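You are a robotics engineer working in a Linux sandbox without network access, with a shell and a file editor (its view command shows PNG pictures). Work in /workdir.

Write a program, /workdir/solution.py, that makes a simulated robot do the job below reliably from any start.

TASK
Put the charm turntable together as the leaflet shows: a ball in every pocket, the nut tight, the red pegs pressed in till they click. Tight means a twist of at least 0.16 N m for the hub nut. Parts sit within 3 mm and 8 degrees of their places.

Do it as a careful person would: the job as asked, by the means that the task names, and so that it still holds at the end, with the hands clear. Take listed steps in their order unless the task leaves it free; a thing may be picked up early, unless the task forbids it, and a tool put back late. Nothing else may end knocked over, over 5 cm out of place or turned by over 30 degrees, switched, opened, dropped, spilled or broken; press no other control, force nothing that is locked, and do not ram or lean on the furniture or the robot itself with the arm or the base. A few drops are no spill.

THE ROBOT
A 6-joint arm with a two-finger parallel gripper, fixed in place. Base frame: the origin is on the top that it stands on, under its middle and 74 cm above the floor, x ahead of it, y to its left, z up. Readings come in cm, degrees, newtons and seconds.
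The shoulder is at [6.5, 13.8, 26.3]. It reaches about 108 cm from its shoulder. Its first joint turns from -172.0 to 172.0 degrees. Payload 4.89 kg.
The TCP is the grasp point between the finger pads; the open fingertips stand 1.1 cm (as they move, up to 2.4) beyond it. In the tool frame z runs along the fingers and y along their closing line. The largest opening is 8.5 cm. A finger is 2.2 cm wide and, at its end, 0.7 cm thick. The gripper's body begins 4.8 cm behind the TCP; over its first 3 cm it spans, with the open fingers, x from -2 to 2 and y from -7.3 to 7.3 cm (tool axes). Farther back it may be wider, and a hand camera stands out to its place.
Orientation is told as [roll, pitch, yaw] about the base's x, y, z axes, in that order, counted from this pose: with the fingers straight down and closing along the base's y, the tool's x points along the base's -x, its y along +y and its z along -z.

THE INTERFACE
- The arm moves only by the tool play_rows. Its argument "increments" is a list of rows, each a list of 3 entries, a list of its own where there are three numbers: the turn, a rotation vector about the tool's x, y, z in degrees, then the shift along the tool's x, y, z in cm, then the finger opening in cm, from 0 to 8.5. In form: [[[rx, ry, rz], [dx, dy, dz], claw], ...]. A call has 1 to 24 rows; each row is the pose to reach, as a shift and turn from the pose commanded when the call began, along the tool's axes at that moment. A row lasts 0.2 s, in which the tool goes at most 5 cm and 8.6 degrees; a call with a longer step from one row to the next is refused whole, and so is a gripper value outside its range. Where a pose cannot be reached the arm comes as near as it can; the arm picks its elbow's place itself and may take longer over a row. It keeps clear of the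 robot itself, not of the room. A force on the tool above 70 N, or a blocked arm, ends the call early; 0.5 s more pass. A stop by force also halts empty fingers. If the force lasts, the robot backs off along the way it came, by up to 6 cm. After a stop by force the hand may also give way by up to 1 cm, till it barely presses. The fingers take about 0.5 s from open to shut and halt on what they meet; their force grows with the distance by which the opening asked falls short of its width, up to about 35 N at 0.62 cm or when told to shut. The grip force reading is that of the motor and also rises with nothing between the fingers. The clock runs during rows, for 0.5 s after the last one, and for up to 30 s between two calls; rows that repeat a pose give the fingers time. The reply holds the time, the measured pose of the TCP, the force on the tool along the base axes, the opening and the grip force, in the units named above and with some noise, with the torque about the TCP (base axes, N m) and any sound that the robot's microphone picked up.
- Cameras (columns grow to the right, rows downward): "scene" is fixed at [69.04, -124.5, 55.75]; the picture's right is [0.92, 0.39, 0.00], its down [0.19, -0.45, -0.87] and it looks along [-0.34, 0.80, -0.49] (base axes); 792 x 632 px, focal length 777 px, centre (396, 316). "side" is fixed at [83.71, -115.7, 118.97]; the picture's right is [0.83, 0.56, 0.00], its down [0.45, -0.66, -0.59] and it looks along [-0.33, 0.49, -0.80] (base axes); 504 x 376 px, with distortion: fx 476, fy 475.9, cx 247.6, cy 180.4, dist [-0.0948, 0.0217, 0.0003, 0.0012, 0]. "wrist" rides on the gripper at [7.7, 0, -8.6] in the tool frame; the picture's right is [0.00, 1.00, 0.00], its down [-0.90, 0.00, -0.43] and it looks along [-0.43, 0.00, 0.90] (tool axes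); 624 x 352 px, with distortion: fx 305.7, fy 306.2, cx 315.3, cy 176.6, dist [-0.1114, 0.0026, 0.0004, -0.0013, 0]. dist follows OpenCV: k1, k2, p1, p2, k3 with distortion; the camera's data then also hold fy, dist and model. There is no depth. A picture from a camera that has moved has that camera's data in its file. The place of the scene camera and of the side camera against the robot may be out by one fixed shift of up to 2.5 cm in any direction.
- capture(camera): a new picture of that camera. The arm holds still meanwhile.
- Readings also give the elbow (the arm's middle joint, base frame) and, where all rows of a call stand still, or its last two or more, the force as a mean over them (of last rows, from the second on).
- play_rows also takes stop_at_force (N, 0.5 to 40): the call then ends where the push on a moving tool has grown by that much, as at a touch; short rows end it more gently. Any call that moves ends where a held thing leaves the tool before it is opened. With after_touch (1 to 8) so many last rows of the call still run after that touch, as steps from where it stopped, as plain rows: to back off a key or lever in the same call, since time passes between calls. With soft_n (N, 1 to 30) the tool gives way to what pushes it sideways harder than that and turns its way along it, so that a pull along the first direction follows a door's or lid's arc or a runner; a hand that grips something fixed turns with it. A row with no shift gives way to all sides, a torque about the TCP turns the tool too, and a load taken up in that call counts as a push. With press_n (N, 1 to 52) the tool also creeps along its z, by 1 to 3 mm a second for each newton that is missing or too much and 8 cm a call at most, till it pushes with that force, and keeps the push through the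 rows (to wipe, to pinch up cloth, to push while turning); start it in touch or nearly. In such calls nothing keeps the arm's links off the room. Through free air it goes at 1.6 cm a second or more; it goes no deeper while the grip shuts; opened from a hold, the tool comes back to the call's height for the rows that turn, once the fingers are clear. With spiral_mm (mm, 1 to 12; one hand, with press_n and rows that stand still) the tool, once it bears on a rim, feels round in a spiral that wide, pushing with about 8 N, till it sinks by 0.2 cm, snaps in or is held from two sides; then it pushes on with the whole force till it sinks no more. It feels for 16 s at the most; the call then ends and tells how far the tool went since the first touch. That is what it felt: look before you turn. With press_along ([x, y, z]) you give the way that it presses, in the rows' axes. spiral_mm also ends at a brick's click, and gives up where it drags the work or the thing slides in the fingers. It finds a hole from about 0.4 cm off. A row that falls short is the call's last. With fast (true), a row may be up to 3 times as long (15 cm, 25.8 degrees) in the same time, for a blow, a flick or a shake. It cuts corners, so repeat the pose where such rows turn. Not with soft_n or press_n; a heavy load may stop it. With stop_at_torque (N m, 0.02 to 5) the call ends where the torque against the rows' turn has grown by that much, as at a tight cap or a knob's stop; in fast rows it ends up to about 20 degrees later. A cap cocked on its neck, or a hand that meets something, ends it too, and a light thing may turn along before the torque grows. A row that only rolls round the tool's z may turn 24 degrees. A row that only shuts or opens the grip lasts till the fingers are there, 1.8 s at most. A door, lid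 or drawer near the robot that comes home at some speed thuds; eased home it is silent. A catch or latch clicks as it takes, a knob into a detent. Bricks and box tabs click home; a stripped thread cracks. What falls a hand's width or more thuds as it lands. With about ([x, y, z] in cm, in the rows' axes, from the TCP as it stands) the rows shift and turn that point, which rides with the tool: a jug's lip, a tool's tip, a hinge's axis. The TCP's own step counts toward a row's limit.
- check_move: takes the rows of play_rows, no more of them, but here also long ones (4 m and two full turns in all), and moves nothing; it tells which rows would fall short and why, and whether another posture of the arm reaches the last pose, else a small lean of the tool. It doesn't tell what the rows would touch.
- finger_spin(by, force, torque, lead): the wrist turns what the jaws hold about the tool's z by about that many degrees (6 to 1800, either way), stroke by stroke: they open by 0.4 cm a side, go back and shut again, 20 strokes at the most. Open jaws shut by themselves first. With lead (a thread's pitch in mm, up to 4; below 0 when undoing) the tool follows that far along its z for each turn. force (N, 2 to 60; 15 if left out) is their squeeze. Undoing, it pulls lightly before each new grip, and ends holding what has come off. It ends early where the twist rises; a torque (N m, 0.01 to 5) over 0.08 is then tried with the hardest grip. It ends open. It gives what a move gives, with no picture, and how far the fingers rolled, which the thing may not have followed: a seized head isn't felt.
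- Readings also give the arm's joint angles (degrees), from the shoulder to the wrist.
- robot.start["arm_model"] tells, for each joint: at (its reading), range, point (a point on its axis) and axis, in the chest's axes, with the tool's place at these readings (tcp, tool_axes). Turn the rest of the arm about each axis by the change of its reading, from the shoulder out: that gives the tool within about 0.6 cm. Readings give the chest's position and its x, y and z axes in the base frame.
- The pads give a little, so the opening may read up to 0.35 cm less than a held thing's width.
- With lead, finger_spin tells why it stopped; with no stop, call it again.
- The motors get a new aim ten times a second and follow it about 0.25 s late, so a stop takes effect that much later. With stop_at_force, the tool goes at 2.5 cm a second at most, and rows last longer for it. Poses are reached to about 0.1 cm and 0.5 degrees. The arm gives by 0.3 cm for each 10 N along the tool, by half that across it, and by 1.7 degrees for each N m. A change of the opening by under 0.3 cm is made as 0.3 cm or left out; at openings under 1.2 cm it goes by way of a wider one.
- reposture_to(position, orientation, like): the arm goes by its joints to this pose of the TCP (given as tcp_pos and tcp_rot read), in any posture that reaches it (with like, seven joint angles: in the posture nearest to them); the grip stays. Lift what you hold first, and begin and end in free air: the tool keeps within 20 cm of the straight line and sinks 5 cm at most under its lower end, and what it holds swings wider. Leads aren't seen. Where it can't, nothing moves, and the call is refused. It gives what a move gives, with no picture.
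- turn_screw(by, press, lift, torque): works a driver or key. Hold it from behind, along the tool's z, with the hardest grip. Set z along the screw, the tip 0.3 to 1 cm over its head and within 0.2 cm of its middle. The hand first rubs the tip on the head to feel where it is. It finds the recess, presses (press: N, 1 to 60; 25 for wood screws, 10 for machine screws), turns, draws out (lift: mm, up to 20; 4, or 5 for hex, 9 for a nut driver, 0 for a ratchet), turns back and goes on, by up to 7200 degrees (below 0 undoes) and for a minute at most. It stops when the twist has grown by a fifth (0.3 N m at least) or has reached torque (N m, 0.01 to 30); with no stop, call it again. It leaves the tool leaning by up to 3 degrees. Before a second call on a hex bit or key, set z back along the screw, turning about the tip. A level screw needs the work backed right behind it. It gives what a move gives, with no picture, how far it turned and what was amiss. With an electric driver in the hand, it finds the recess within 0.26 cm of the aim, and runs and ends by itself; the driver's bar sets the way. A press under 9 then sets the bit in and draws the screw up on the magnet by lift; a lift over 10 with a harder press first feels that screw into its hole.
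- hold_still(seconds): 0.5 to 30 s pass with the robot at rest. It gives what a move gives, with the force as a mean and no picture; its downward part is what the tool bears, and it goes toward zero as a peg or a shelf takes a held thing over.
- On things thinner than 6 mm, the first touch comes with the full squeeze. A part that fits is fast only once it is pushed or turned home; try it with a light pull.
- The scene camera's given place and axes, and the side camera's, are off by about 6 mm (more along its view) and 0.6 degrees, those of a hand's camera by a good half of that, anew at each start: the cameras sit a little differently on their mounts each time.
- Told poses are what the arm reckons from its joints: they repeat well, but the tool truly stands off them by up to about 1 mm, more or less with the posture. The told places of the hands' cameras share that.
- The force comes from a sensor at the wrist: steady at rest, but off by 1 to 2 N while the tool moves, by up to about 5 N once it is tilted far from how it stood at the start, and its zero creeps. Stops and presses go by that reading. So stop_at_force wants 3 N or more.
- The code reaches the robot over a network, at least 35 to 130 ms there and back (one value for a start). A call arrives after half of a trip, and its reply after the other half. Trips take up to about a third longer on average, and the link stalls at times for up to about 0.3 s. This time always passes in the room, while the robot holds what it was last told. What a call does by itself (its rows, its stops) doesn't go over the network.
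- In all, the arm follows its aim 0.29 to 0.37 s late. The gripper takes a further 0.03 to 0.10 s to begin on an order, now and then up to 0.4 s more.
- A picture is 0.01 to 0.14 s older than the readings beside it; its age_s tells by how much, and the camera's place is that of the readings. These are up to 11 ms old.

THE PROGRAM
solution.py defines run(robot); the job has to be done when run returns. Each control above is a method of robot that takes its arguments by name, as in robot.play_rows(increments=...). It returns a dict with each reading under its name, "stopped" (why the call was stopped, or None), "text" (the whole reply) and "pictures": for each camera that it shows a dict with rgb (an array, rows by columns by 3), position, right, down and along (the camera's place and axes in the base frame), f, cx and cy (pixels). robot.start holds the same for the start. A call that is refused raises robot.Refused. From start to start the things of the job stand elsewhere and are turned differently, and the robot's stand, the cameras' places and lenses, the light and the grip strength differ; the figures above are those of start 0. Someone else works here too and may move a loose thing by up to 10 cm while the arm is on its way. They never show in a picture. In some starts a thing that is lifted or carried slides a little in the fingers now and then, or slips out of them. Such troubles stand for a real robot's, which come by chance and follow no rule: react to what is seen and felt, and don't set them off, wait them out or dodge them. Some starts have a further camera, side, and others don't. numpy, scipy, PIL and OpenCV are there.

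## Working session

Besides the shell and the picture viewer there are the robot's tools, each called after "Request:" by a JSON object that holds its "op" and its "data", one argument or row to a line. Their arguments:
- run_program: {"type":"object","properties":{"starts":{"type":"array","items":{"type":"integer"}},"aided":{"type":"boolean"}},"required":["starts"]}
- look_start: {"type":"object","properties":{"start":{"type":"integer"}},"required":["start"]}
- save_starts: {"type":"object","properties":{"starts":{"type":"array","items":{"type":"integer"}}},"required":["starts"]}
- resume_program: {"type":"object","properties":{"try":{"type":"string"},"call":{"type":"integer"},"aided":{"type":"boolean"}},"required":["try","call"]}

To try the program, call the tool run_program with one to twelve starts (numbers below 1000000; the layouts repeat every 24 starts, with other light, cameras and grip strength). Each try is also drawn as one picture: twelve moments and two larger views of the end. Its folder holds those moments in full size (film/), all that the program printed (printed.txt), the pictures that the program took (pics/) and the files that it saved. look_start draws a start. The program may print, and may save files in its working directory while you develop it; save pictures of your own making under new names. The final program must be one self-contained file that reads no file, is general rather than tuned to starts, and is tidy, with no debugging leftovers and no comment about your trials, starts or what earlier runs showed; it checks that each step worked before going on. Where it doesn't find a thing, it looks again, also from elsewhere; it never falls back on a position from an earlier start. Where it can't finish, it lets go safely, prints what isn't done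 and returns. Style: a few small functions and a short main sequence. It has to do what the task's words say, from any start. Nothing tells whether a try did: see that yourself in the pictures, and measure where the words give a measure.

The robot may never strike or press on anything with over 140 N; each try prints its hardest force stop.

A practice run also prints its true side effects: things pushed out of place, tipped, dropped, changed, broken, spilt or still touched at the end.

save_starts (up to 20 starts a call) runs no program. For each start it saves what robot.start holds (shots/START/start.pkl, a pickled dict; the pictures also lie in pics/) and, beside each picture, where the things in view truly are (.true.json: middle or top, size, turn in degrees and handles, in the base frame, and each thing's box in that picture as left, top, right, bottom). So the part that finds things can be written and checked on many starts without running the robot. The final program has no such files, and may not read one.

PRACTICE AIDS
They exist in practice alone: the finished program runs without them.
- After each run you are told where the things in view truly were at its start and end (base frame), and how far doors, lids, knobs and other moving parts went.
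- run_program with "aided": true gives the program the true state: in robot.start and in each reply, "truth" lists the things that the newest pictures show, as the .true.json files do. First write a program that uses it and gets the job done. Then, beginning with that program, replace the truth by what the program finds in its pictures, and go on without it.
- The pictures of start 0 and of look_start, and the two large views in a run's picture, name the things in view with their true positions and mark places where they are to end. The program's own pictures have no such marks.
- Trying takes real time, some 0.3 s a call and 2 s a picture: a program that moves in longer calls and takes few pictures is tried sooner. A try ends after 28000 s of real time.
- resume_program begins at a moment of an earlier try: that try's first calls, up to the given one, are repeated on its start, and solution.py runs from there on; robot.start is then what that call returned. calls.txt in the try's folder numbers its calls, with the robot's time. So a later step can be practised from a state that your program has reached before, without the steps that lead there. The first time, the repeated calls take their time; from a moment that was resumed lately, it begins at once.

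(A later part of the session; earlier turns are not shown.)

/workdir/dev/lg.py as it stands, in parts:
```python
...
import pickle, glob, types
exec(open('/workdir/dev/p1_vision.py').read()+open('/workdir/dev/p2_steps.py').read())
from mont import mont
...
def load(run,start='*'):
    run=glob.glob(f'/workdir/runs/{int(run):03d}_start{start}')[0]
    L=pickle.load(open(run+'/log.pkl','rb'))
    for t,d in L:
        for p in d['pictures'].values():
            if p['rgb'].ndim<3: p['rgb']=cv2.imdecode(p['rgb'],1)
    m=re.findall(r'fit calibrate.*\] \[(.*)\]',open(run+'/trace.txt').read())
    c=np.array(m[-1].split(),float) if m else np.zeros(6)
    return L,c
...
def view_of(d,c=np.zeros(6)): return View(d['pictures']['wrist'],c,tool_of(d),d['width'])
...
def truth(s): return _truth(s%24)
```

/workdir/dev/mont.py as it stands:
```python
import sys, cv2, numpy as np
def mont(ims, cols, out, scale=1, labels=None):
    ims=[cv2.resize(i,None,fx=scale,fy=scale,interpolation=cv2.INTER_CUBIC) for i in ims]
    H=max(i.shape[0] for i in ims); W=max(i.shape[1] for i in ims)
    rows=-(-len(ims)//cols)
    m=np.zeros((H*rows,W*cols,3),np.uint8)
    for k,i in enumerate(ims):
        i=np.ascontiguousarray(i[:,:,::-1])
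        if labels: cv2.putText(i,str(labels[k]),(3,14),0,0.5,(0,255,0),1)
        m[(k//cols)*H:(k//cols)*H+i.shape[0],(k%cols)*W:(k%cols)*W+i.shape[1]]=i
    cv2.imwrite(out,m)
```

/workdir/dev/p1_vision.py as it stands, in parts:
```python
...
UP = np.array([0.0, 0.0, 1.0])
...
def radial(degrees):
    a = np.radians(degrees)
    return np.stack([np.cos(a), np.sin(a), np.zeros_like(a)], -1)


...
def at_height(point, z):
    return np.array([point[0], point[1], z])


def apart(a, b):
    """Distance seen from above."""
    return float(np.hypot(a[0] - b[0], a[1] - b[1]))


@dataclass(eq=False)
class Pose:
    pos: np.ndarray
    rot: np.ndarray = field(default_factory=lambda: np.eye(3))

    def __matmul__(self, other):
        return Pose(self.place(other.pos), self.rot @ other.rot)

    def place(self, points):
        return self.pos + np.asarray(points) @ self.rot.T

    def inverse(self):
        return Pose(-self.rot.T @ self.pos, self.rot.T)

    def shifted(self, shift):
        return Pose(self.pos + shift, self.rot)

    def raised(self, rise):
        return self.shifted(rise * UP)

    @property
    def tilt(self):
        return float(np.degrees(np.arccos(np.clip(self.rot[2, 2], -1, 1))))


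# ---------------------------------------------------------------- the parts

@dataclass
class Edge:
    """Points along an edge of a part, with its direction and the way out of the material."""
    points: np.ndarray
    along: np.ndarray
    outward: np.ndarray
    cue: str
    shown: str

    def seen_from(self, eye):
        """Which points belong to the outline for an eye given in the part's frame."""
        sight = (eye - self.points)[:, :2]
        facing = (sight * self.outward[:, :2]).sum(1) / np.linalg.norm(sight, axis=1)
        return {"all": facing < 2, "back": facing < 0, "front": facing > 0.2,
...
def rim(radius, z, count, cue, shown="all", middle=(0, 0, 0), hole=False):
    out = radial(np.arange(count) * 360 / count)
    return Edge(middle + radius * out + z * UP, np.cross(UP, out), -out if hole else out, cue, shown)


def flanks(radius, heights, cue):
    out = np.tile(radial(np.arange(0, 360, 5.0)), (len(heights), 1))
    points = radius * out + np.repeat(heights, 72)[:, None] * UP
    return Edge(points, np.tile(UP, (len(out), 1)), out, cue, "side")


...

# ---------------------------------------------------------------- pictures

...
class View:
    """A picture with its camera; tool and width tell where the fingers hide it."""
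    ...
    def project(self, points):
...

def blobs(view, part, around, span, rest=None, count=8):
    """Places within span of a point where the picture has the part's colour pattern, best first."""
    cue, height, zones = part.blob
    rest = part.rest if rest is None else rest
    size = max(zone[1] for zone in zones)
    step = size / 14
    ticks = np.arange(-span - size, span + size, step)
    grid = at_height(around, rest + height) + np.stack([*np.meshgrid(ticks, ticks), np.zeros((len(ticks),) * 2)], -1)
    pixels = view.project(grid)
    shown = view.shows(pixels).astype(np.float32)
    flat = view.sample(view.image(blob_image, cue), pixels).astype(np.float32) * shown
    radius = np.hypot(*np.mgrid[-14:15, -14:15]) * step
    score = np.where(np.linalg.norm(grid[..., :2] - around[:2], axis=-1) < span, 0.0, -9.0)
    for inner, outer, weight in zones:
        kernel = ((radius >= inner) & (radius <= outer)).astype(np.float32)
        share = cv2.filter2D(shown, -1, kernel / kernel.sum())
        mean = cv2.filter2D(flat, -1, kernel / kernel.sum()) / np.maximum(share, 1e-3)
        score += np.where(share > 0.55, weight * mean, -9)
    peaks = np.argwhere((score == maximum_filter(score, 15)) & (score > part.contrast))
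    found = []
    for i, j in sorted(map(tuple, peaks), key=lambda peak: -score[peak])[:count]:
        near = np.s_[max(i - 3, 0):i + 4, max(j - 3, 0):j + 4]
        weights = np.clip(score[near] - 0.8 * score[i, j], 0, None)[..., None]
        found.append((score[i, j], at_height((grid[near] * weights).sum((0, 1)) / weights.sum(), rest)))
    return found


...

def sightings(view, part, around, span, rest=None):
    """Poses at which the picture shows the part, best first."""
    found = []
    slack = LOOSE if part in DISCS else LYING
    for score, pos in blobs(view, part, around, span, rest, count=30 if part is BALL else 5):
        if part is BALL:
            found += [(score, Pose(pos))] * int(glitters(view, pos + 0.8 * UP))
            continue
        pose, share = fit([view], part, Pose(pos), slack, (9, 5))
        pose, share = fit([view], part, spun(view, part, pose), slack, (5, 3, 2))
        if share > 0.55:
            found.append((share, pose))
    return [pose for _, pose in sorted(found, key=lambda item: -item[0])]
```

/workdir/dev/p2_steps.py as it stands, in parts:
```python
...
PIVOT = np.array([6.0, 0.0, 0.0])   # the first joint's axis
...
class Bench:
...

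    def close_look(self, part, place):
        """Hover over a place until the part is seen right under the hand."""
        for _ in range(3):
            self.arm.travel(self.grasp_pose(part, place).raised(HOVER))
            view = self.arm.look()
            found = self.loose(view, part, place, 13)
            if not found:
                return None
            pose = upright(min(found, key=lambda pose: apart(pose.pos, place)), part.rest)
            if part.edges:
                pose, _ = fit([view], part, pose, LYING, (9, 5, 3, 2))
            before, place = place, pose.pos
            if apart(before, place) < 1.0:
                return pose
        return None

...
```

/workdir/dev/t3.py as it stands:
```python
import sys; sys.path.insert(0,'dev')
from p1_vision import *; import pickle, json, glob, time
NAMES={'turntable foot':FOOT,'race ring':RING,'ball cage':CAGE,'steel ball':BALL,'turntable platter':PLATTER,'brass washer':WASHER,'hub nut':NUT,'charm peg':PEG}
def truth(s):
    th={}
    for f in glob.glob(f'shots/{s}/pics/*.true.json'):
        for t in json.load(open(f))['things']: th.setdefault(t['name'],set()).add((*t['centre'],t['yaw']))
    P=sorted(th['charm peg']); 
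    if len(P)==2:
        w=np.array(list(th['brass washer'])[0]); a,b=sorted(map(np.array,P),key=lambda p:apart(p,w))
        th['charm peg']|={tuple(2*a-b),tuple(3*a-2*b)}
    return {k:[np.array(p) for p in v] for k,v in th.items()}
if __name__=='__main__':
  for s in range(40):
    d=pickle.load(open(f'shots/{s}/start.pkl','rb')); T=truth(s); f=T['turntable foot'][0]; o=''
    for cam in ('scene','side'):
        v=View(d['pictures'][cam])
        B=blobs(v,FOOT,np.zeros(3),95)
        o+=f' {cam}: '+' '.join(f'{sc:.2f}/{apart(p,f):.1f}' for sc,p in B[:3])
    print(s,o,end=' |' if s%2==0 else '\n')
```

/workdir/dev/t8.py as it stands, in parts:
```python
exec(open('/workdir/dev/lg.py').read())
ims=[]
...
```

View /workdir/dev/m.png

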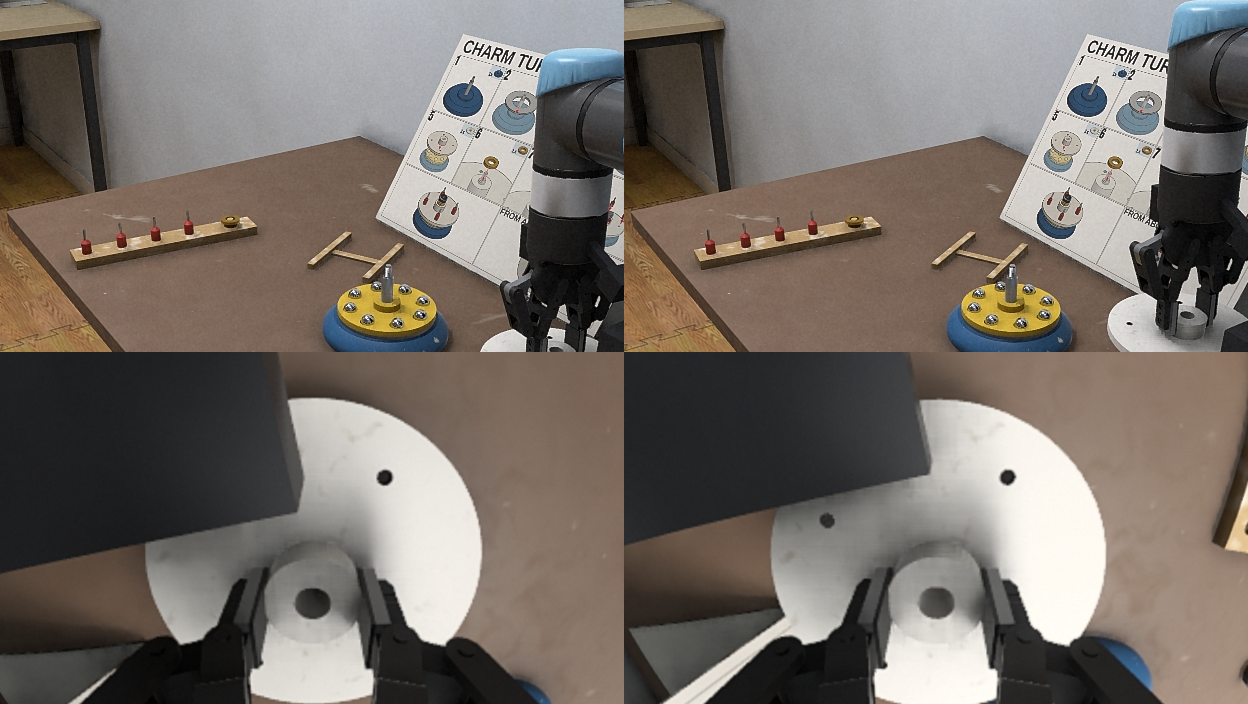

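```bash
cd /workdir && cat > dev/t9.py <<'EOF'
exec(open('/workdir/dev/lg.py').read())
import json
def load_pic(f):
    d=json.load(open(f.replace('.png','.json'))); d['rgb']=cv2.imread(f)[:,:,::-1]; return d
print(json.load(open('runs/018_start2/pics/263_wrist.json')).keys())
def ray(v,px):
    r=least_squares(lambda q:v.project(v.camera.place([q[0],q[1],1]))-px,[0,0]).x
    d=v.camera.rot@[r[0],r[1],1]; return v.camera.pos,d/np.linalg.norm(d)
def tri(rays):
    A=sum(np.eye(3)-np.outer(d,d) for o,d in rays); b=sum((np.eye(3)-np.outer(d,d))@o for o,d in rays); return np.linalg.solve(A,b)
ims=[]
for s in (0,2,8,11,14,20):
    d=pickle.load(open(f'shots/{s}/start.pkl','rb'))
    for cam in ('side',):
        v=View(d['pictures'][cam]); im=cv2.resize(v.rgb.astype(np.uint8),None,fx=1.2,fy=1.2)
        for z,col in ((10,(0,255,0)),):
            P=v.project([[x,y,z] for x,y in ((-16,-22),(16,-22),(16,22),(-16,22))])*1.2
            cv2.polylines(im,[P.astype(np.int32)],True,col,1)
        ims.append(im)
mont(ims,2,'dev/m.png')
EOF
python3 dev/t9.py
```

```text
dict_keys(['position', 'right', 'down', 'along', 'f', 'cx', 'cy', 'fy', 'dist', 'model', 'age_s'])
```

View /workdir/dev/m.png

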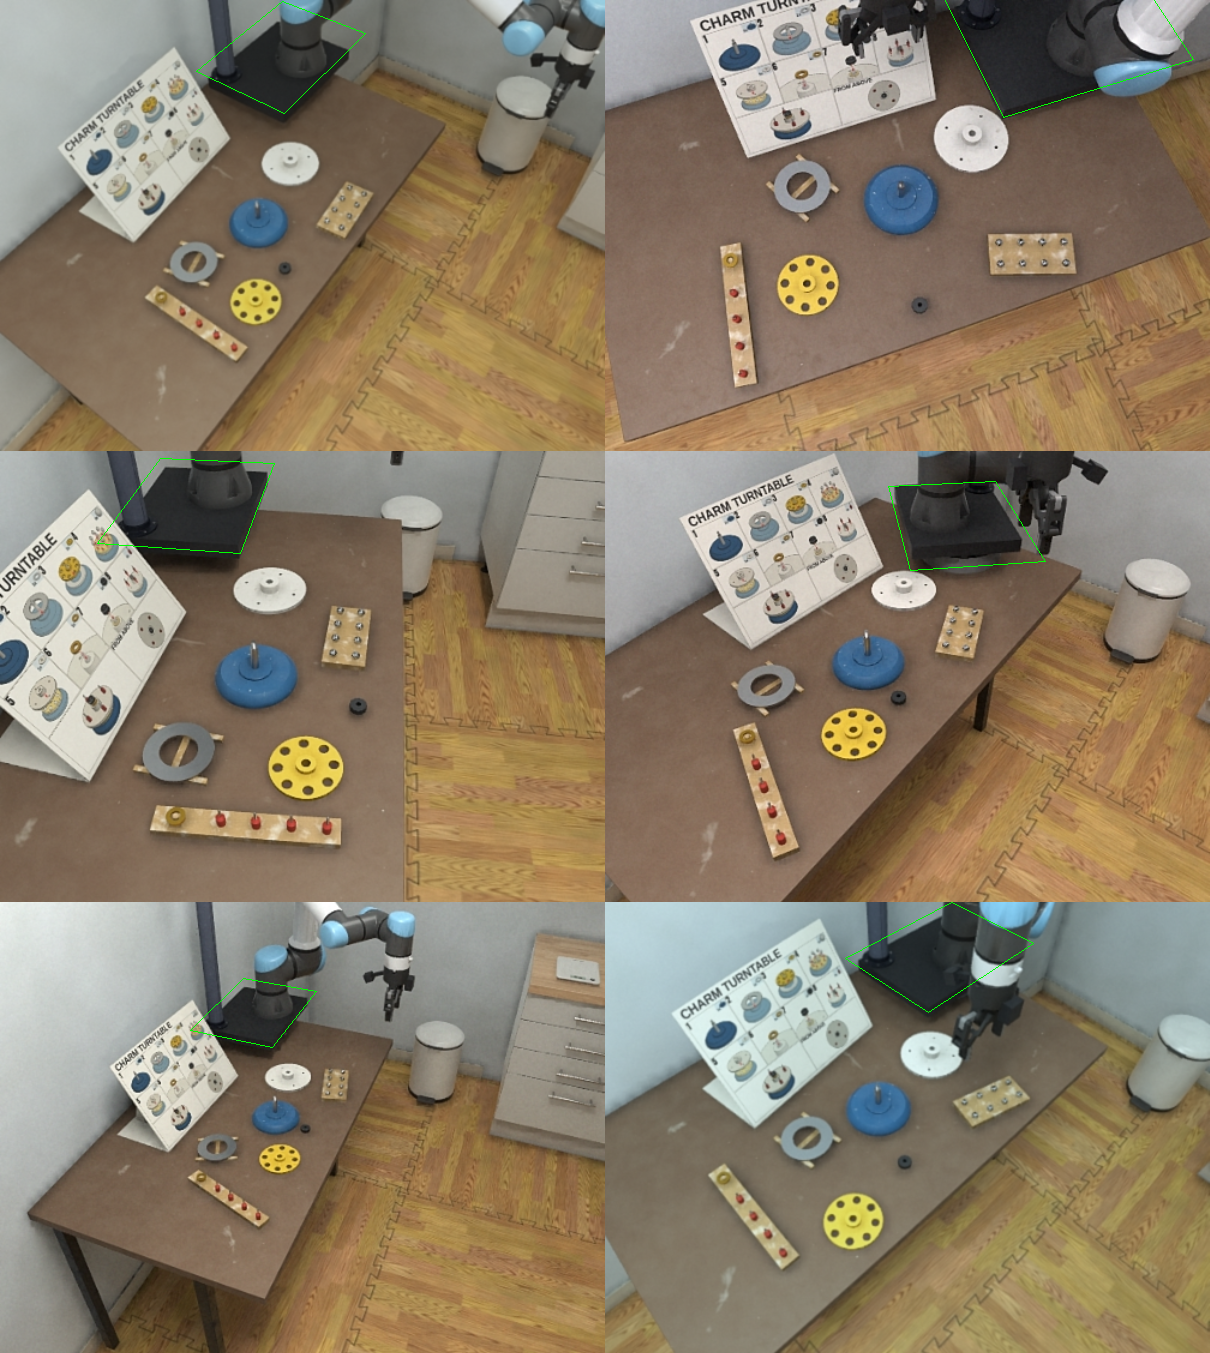

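```bash
cd /workdir && cat > dev/t9.py <<'EOF'
exec(open('/workdir/dev/lg.py').read())
import json
def load_pic(f):
    d=json.load(open(f.replace('.png','.json'))); d['rgb']=cv2.imread(f)[:,:,::-1]; return d
def ray(v,px):
    r=least_squares(lambda q:v.project(v.camera.place([q[0],q[1],1]))-px,[0,0]).x
    d=v.camera.rot@[r[0],r[1],1]; return v.camera.pos,d/np.linalg.norm(d)
def tri(rays):
    A=sum(np.eye(3)-np.outer(d,d) for o,d in rays); b=sum((np.eye(3)-np.outer(d,d))@o for o,d in rays); return np.linalg.solve(A,b)
L,c=load(17,2)
a=View(load_pic('runs/018_start2/pics/263_wrist.png'),c); b=View(load_pic('runs/018_start2/pics/270_wrist.png'),c)
print(a.camera.pos,b.camera.pos)
print(tri([ray(a,[298,160]),ray(b,[304,122])]),tri([ray(a,[304,128]),ray(b,[307,108])]))
ims=[]
box=lambda z:[[x,y,z] for x,y in ((-14,-22),(16.5,-22),(16.5,10),(-14,10))]
def draw(v,k=1):
    im=cv2.resize(v.rgb.astype(np.uint8),None,fx=k,fy=k)
    for z,col in ((10.2,(0,255,0)),(7.2,(255,0,255))):
        B=np.array(box(z),float)
        for p,q in zip(B,np.roll(B,1,0)):
            for P in v.project(np.linspace(p,q,40))*k: cv2.circle(im,tuple(P.astype(int).tolist()),1,col,-1)
    return im
L,c=load(17,11)
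P=[(t,d) for t,d in L if 'close_look' in t or 'survey' in t]
sel=[d for t,d in P if apart(d['tcp_pos'],PIVOT)<38]
print([d['tcp_pos'] for d in sel])
ims=[draw(a),draw(b)]+[draw(view_of(d,c)) for d in (sel[0],sel[1],sel[-2],sel[-1])]
mont(ims,2,'dev/m.png')
EOF
python3 dev/t9.py
```

```text
[ 15.68795057 -20.27372056  15.11225666] [ 15.69841051 -20.14263882  19.501071  ]
[ 15.08579291 -21.59234437  10.25939524] [ 15.16677365 -21.39900194   8.47445237]
[[18.5, 35.24, 29.98], [27.4, 27.1, 30.0], [4.58, 33.1, 7.96], [8.41, 31.42, 8.0], [6.11, 37.09, 7.96], [10.06, 35.47, 8.04], [3.15, 29.32, 8.1], [6.85, 27.82, 8.16], [18.42, 16.64, 7.54], [17.99, 22.09, 7.5], [17.78, 23.63, 7.53]]
```

View /workdir/dev/m.png

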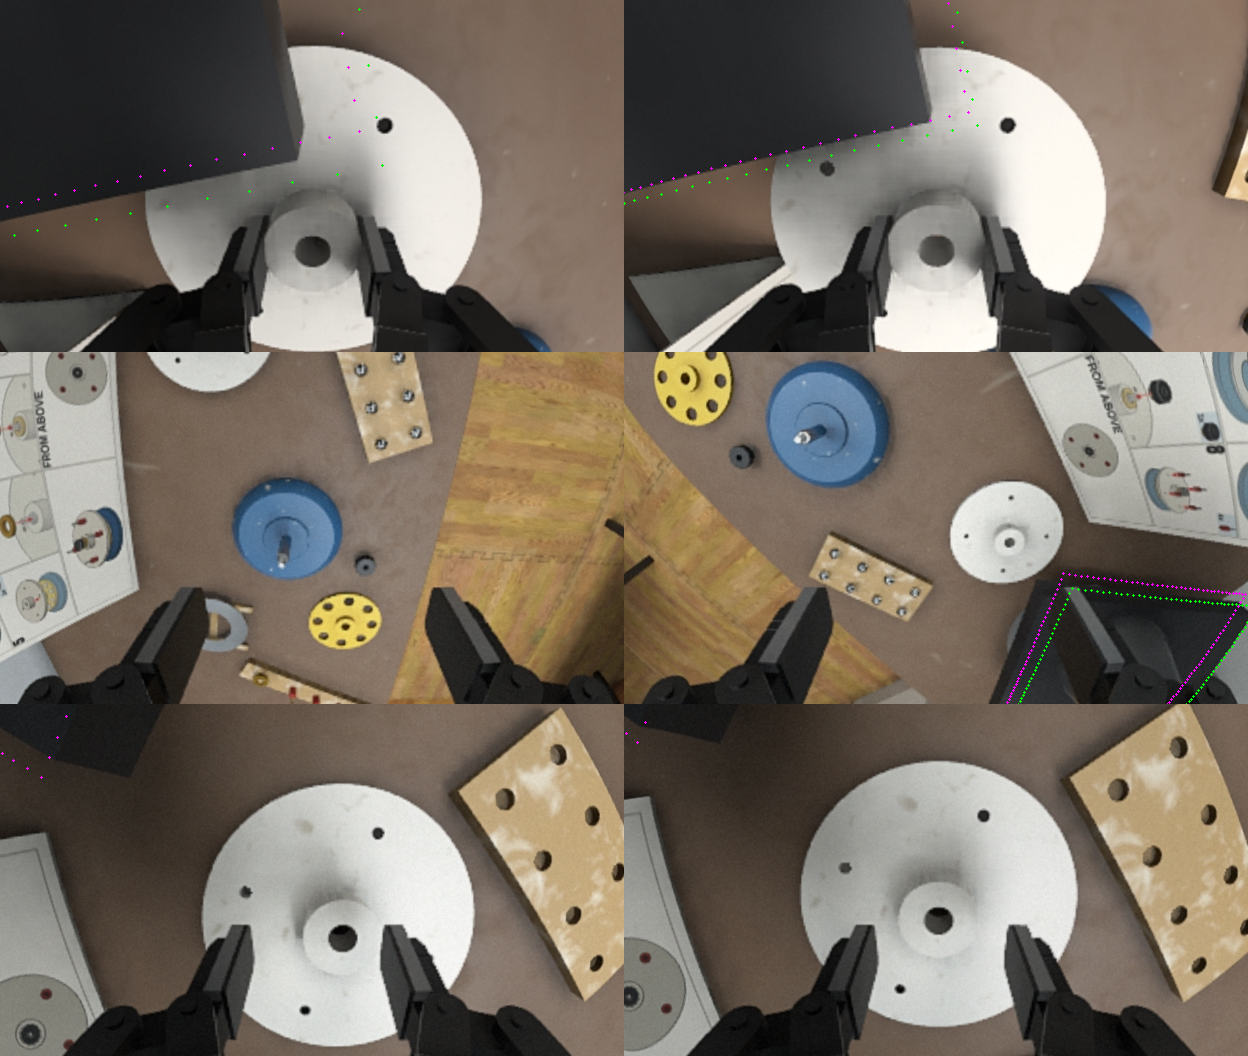

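```bash
cd /workdir && grep -E "fit_nut|fit_pegs" runs/017_start11/trace.txt | sed -n '10,22p;28,48p' | sed 's/fit_pegs>//; s/fit_nut>//' | cut -c1-330; python3 - <<'EOF'
exec(open('/workdir/dev/lg.py').read())
L,c=load(17,11)
sel=[d for t,d in L if 'close_look' in t and apart(d['tcp_pos'],PIVOT)<38]
def ray(v,px):
    r=least_squares(lambda q:v.project(v.camera.place([q[0],q[1],1]))-px,[0,0]).x
    d=v.camera.rot@[r[0],r[1],1]; return v.camera.pos,d/np.linalg.norm(d)
o,d=ray(view_of(sel[-2],c),[130,72])
for z in (7.2,10.5): print(o+d*(z-o[2])/d[2])
for s in range(24):
    T=truth(s); p=T['turntable platter'][0]; q=np.clip(p[:2],[-14,-21.6],[15.2,11]); print(s,round(apart(p,q),1),end='; ')
EOF
```

```text
264 bring>travel>move 5  t 435.5 [28.24, 41.01, 14.98] [-0.3, 0.3, 114.6] F [-0.5, 0.3, 0.3] T [-0.06, -0.06, 0.0] w 2.92 41.5 
265 bring>travel>move 2  t 436.7 [28.16, 40.92, 12.73] [-0.3, -0.1, 114.6] F [0.1, -0.2, 0.7] T [0.02, 0.03, 0.0] w 2.92 41.4 
266 PIC 51 bring>in_hand>look
267 bring>settle>move 2  t 437.9 [28.29, 41.02, 12.72] [-0.3, -0.1, 115.1] F [-0.3, -0.1, 0.8] T [0.01, -0.04, -0.01] w 2.92 41.5 
268 bring>settle>move 2  t 439.1 [28.18, 41.02, 12.73] [-0.1, 0.3, 114.6] F [0.0, 0.1, 0.5] T [-0.02, 0.01, -0.01] w 2.92 41.9 
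269 lower>move 8 {'stop_at_force': 4.0} t 440.7 [28.16, 41.03, 12.12] [-0.1, 0.3, 114.6] F [-0.2, 0.0, 1.6] T [0.01, -0.03, -0.01] w 2.92 42.0 ["stopped in row 5: the force on the tool changed by as much as was asked; the commanded pose now lies on the row's line, as far along as the tool got"]
270 fit_nut 21 {'press_n': 5} t 445.6 [28.28, 40.9, 11.44] [0.3, -0.2, -32.4] F [3.1, -0.9, 3.5] T [0.01, 0.05, 0.03] w 2.92 41.1 
271 fit_nut 0 {'by': 1800, 'lead': 1.25, 'torque': 0.24} t 508.4 [28.27, 40.87, 11.07] [0.5, -0.2, -102.1] F [0.0, -0.2, 0.9] T [0.01, 0.0, 0.0] w 4.4 0.0 ['fingers rolled: 970.0', 'strokes: 6']
272 fit_nut 0 {'by': 1800, 'lead': 1.25, 'torque': 0.24} t 571.4 [28.25, 40.94, 10.63] [0.5, -0.1, -101.9] F [0.2, -0.1, 0.5] T [0.01, 0.05, -0.01] w 4.4 0.0 ['fingers rolled: 900.0', 'strokes: 6']
273 fit_nut 0 {'by': 1800, 'lead': 1.25, 'torque': 0.24} t 605.6 [28.23, 40.86, 10.57] [-0.6, 0.0, 53.4] F [0.2, -0.2, 0.3] T [0.03, 0.04, -0.01] w 4.36 0.0 ['fingers rolled: 186.0', 'strokes: 4', 'stopped: the twist at the wrist rose to the torque asked for']
274 rise>move 4  t 607.2 [28.23, 40.86, 15.01] [-0.6, 0.0, 53.4] F [0.2, 0.0, 0.3] T [-0.01, 0.05, -0.03] w 4.36 0.1 
275 take>find>close_look>travel>move 10  t 612.6 [47.93, 69.57, 14.98] [0.3, -0.1, 49.7] F [-0.1, 0.1, 0.3] T [-0.03, -0.01, -0.01] w 2.68 0.1 
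276 take>find>close_look>travel>move 3  t 613.9 [47.96, 69.5, 8.23] [0.0, 0.2, 49.1] F [0.6, -0.1, 0.5] T [0.0, 0.08, -0.03] w 2.68 0.1 
282 seated>on_turntable>travel>rise>move 4  t 623.1 [47.82, 69.53, 15.05] [0.0, -0.1, 49.1] F [0.2, 0.1, 0.0] T [-0.02, 0.05, -0.02] w 1.36 41.5 
283 seated>on_turntable>travel>move 10  t 625.9 [29.82, 42.24, 14.93] [-0.3, -0.1, 45.2] F [0.5, 0.4, 0.5] T [-0.07, 0.09, 0.0] w 1.36 41.4 
284 PIC 53 seated>on_turntable>look
285 bring>travel>move 3  t 627.4 [33.39, 43.0, 14.98] [-0.3, -0.2, 42.2] F [0.1, -0.1, 0.1] T [-0.01, 0.01, -0.01] w 1.36 41.7 
286 bring>travel>move 4  t 628.9 [33.38, 42.99, 9.73] [-0.3, -0.2, 42.2] F [0.4, -0.1, 0.9] T [0.0, 0.07, -0.01] w 1.36 42.4 
287 PIC 54 bring>in_hand>look
288 lower>move 12 {'stop_at_force': 4} t 632.3 [33.43, 43.03, 8.92] [-0.3, -0.2, 42.2] F [0.1, 0.4, 2.1] T [-0.08, 0.01, 0.0] w 1.36 41.9 ["stopped in row 12: the force on the tool changed by as much as was asked; the commanded pose now lies on the row's line, as far along as the tool got"]
289 move 5  t 634.0 [33.39, 43.03, 8.82] [-0.3, -0.2, 42.2] F [-0.8, -0.6, 7.0] T [-0.05, 0.08, 0.01] w 1.36 41.6 
290 move 5  t 635.8 [33.37, 43.05, 8.74] [-0.3, -0.2, 42.2] F [-2.5, -1.9, 13.1] T [-0.04, 0.1, 0.01] w 1.36 42.5 
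291 move 5  t 637.5 [33.36, 43.09, 8.61] [-0.3, -0.2, 42.2] F [-2.9, -2.2, 16.1] T [-0.1, 0.19, 0.02] w 1.36 42.3 
292 move 5  t 639.2 [33.36, 43.09, 8.5] [-0.2, -0.2, 42.2] F [-4.9, -2.6, 22.9] T [-0.19, 0.24, 0.0] w 1.36 41.6 
293 move 5  t 641.0 [33.38, 43.1, 8.2] [-0.1, -0.4, 42.2] F [-4.1, -1.8, 20.7] T [-0.04, 0.23, 0.0] w 1.36 41.6 ['heard: snap']
294 move 5  t 642.7 [33.41, 43.05, 8.22] [-0.2, -0.4, 42.1] F [-1.0, 0.5, 5.1] T [-0.02, 0.04, -0.03] w 1.36 41.7 
295 let_go>move 2  t 643.8 [33.41, 43.06, 8.23] [-0.3, -0.3, 42.2] F [-0.8, -0.3, 3.4] T [-0.01, 0.03, 0.01] w 1.36 41.8 
296 let_go>grip 3  t 645.4 [33.39, 43.06, 8.13] [-0.3, -0.3, 42.2] F [0.1, 0.2, 0.8] T [-0.04, 0.03, 0.0] w 2.6 0.1 
297 let_go>rise>move 5  t 647.1 [33.42, 43.07, 15.0] [-0.3, -0.3, 42.2] F [0.1, 0.2, 0.2] T [-0.04, 0.01, -0.01] w 2.64 0.0 
298 take>find>close_look>travel>move 8  t 649.4 [49.43, 64.62, 14.93] [0.0, 0.0, 46.2] F [0.0, 0.0, 0.0] T [-0.02, 0.0, 0.0] w 2.6 0.0 
299 take>find>close_look>travel>move 3  t 650.8 [49.42, 64.63, 8.2] [0.0, 0.1, 46.2] F [0.4, 0.0, 0.4] T [-0.01, 0.07, -0.01] w 2.6 0.2 
300 PIC 55 take>find>close_look>look
301 take>move 2  t 652.1 [49.22, 64.8, 8.22] [0.0, 0.1, 46.2] F [0.4, 0.3, 0.2] T [-0.06, 0.05, -0.01] w 2.6 0.1 
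302 take>move 9 {'stop_at_force': 5} t 654.6 [49.36, 64.74, 4.3] [0.0, 0.1, 46.2] F [0.2, 0.4, 0.8] T [-0.08, 0.03, 0.0] w 2.6 0.1 
[14.91276557 13.2695311   7.2       ]
[14.45362698 15.33113935 10.5       ]
0 9.3; 1 6.3; 2 5.4; 3 8.5; 4 8.8; 5 10.0; 6 11.1; 7 9.5; 8 6.7; 9 7.6; 10 10.3; 11 5.7; 12 8.1; 13 5.5; 14 8.8; 15 7.1; 16 6.9; 17 9.4; 18 8.4; 19 6.8; 20 6.6; 21 6.5; 22 9.2; 23 10.3; 
```

```bash
cd /workdir && cp dev/p1_vision.py dev/p1_old.py && cp dev/p2_steps.py dev/p2_old.py && python3 - <<'EOF'
p='dev/p1_vision.py'; s=open(p).read()
a=s.index('@dataclass(eq=False)\nclass Part'); b=s.index('# ---------------------------------------------------------------- pictures')
s=s[:a]+'''@dataclass(eq=False)
class Part:
    name: str
    edges: list
    blob: tuple           # cue, height above the underside, zones (inner radius, outer radius, weight)
    contrast: float       # least blob score worth a closer look
    radius: float
    rest: float = 0.0     # height of its underside where it lies ready
    seat: float = 0.0     # the same on the turntable
    width: float = 0.0    # between the fingers
    grip: float = 0.0     # height of the fingertips above its underside
    handle: float = 0.0   # from its middle to where it is held
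    holes: np.ndarray = None


POCKETS = 4.4 * radial(np.arange(8) * 45.0) + 0.7 * UP
SOCKETS = 5.6 * radial(np.arange(4) * 90.0) + 0.8 * UP

FOOT = Part("foot", [rim(7.44, 1.25, 120, "blue"), rim(6.2, 2.6, 60, "light", "front")],
            ("blue", 2.0, [(0, 6.5, 1), (8.5, 11, -1)]), 0.1, radius=7.5)
RING = Part("race ring", [rim(5.7, 0.5, 90, "any"), rim(3.1, 0.5, 60, "any", hole=True)],
            ("grey", 0.5, [(3.4, 5.4, 1), (0, 2.8, -0.5), (6.0, 7.0, -0.5)]), 0.04,
            radius=5.7, rest=0.9, seat=2.6, width=2.8, grip=0.08, handle=4.3)
CAGE = Part("ball cage", [rim(5.8, 0.7, 120, "yellow", "back"), rim(5.8, 0.0, 90, "yellow", "front")]
            + [rim(0.86, 0, 24, "yellow", "back", p, hole=True) for p in POCKETS],
            ("yellow", 0.7, [(0, 5.5, 1), (6.2, 7.5, -1)]), 0.12,
            radius=5.8, seat=3.1, width=3.1, grip=0.85, holes=POCKETS)
BALL = Part("ball", [], ("steel", 0.9, [(0, 0.6, 1), (0.95, 1.4, -1)]), 0.14,
            radius=0.8, rest=1.1, seat=3.1, width=1.6, grip=0.45)
PLATTER = Part("platter", [rim(7.8, 0.8, 120, "light", "back"), rim(7.8, 0.8, 120, "white", "front")]
               + [rim(0.33, 0, 12, "light", "all", p, hole=True) for p in SOCKETS],
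               ("white", 0.8, [(0, 7.3, 1), (8.3, 9.5, -1)]), 0.25,
               radius=7.8, seat=4.7, width=3.85, grip=1.0, holes=SOCKETS)
WASHER = Part("washer", [rim(1.4, 0.4, 48, "yellow"), rim(0.73, 0.4, 32, "yellow", "back", hole=True)],
              ("yellow", 0.4, [(0.85, 1.3, 1), (0, 0.55, -0.4), (1.6, 2.1, -0.6)]), 0.06,
              radius=1.4, rest=2.1, seat=7.3, width=2.7, grip=0.08)
NUT = Part("hub nut", [rim(0.42, 1.7, 32, "light", hole=True), rim(1.42, 1.7, 60, "any", "back")],
           ("black", 1.2, [(0, 1.3, 1), (2.0, 2.8, -1)]), 0.25, radius=1.5, seat=7.8, width=3.0, grip=0.5)
PEG = Part("peg", [rim(0.66, 2.25, 72, "red", "back"), rim(0.66, 0.62, 72, "red", "front"),
                   flanks(0.66, np.linspace(0.8, 2.0, 8), "red")],
           ("red", 1.5, [(0, 0.6, 1), (1.4, 2.0, -1)]), 0.15, radius=0.7, rest=0.8, seat=4.9, width=1.4, grip=1.0)
DISCS = (FOOT, RING, CAGE, PLATTER)   # big enough for one picture to tell their height and tilt


'''+s[b:]
s=s.replace('''def blobs(view, part, around, span, rest=None, count=8):
    """Places within span of a point where the picture has the part's colour pattern, best first."""
    cue, height, zones = part.blob
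    rest = part.rest if rest is None else rest
''','''def blobs(view, part, around, span, count):
    """Places at a point's height and within span of it that have the part's colour pattern, best first."""
    cue, height, zones = part.blob
''')
s=s.replace('grid = at_height(around, rest + height) + np.stack','grid = around + height * UP + np.stack')
s=s.replace('/ weights.sum(), rest)))','/ weights.sum(), around[2])))')
s=s.replace('''def sightings(view, part, around, span, rest=None):
    """Poses at which the picture shows the part, best first."""''','''def sightings(view, part, around, span):
    """Poses near a point at which the picture shows the part, best first."""''')
s=s.replace('blobs(view, part, around, span, rest, count=30 if part is BALL else 5)','blobs(view, part, around, span, 30 if part is BALL else 5)')
open(p,'w').write(s)
EOF
cat > dev/t10.py <<'EOF'
exec(open('/workdir/dev/lg.py').read())
for run,s in [(17,11),(17,14),(13,3),(17,0),(17,2)]:
    L,c=load(run,s); axis=at_height(truth(s)['turntable foot'][0],0)
    P=[(t,d) for t,d in L if 'on_turntable' in t or 'measure_axis' in t]
    last=None
    for k,(t,d) in enumerate(P):
        tag=t.split()[1].split('>')[0]
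        if tag=='fit_balls' and k+1<len(P) and 'fit_balls' in P[k+1][0] : continue
        v=view_of(d,c); o=f'{s} {tag:15s}'
        for part in (FOOT,RING,CAGE,PLATTER,WASHER,NUT):
            around=axis+part.seat*UP
            B=blobs(v,part,around,3,1); S=sightings(v,part,around,3)
            o+=f' | {part.name[-4:]} '+(f'{B[0][0]:.2f}' if B else '-')+(f' {apart(S[0].pos,axis):.2f} z{S[0].pos[2]-part.seat:.2f}' if S else '')
        print(o)
EOF
python3 dev/t10.py
```

```text
11 measure_axis    | foot 0.30 0.04 z-0.02 | ring - | cage - | tter - | sher - |  nut -
11 measure_axis    | foot 0.22 0.06 z-0.05 | ring - | cage - | tter - | sher - |  nut -
11 fit_ring        | foot 0.11 0.02 z0.05 | ring 0.09 1.50 z0.40 | cage - | tter 0.62 | sher - |  nut 0.50
11 fit_ring        | foot - | ring 0.10 0.03 z0.05 | cage - | tter 0.57 | sher - |  nut 0.35
11 fit_on_spindle  | foot - | ring - | cage 0.22 0.07 z-0.01 | tter - | sher 0.19 |  nut 0.32
11 fit_balls       | foot - | ring - | cage 0.25 0.12 z0.01 | tter - | sher 0.12 |  nut 0.35
11 fit_on_spindle  | foot - | ring - | cage - | tter 1.06 0.05 z-0.01 | sher - |  nut -
11 fit_on_spindle  | foot - | ring - | cage - | tter 0.98 0.05 z-0.01 | sher 0.34 0.06 z-0.00 |  nut -
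11 fit_pegs        | foot - | ring - | cage - | tter 0.97 0.09 z0.01 | sher - |  nut 1.36 0.10 z-0.00
11 fit_pegs        | foot - | ring - | cage - | tter 0.95 0.06 z0.01 | sher - |  nut 1.42 0.08 z-0.00
14 measure_axis    | foot 0.25 0.06 z-0.10 | ring - | cage - | tter 0.33 | sher - |  nut -
14 measure_axis    | foot 0.19 0.04 z-0.09 | ring - | cage - | tter 0.31 | sher - |  nut 0.31
14 fit_ring        | foot - | ring 0.08 1.39 z0.35 | cage - | tter 0.71 | sher - |  nut 0.52
14 fit_ring        | foot - | ring 0.09 0.09 z0.03 | cage - | tter 0.64 | sher - |  nut 0.39
14 fit_on_spindle  | foot - | ring - | cage 0.23 0.09 z-0.02 | tter - | sher 0.19 |  nut 0.39
14 fit_balls       | foot - | ring - | cage 0.25 0.07 z-0.02 | tter - | sher 0.13 |  nut 0.37
14 fit_on_spindle  | foot - | ring - | cage - | tter 1.08 0.04 z0.01 | sher - |  nut 0.27
3 measure_axis    | foot 0.22 0.06 z-0.09 | ring - | cage - | tter - | sher - |  nut -
3 measure_axis    | foot 0.29 0.06 z-0.13 | ring - | cage - | tter - | sher - |  nut -
0 measure_axis    | foot 0.26 0.04 z-0.08 | ring - | cage - | tter - | sher - |  nut -
0 measure_axis    | foot 0.19 0.05 z-0.11 | ring - | cage - | tter 0.31 | sher - |  nut -
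0 fit_ring        | foot - | ring 0.08 1.35 z0.42 | cage - | tter 0.68 | sher - |  nut 0.51
0 fit_ring        | foot - | ring 0.08 0.09 z0.09 | cage - | tter 0.65 | sher - |  nut 0.36
2 measure_axis    | foot 0.28 0.05 z-0.05 | ring - | cage - | tter - | sher - |  nut -
2 measure_axis    | foot 0.21 0.07 z-0.08 | ring - | cage - | tter - | sher - |  nut -
2 fit_ring        | foot - | ring 0.07 1.39 z0.39 | cage - | tter 0.62 | sher - |  nut 0.54
2 fit_ring        | foot - | ring 0.10 0.05 z0.06 | cage - | tter 0.58 | sher - |  nut 0.34
2 fit_on_spindle  | foot - | ring - | cage 0.23 0.04 z0.02 | tter - | sher 0.19 |  nut 0.36
2 fit_balls       | foot - | ring - | cage 0.25 0.04 z0.05 | tter - | sher 0.10 |  nut 0.34
```

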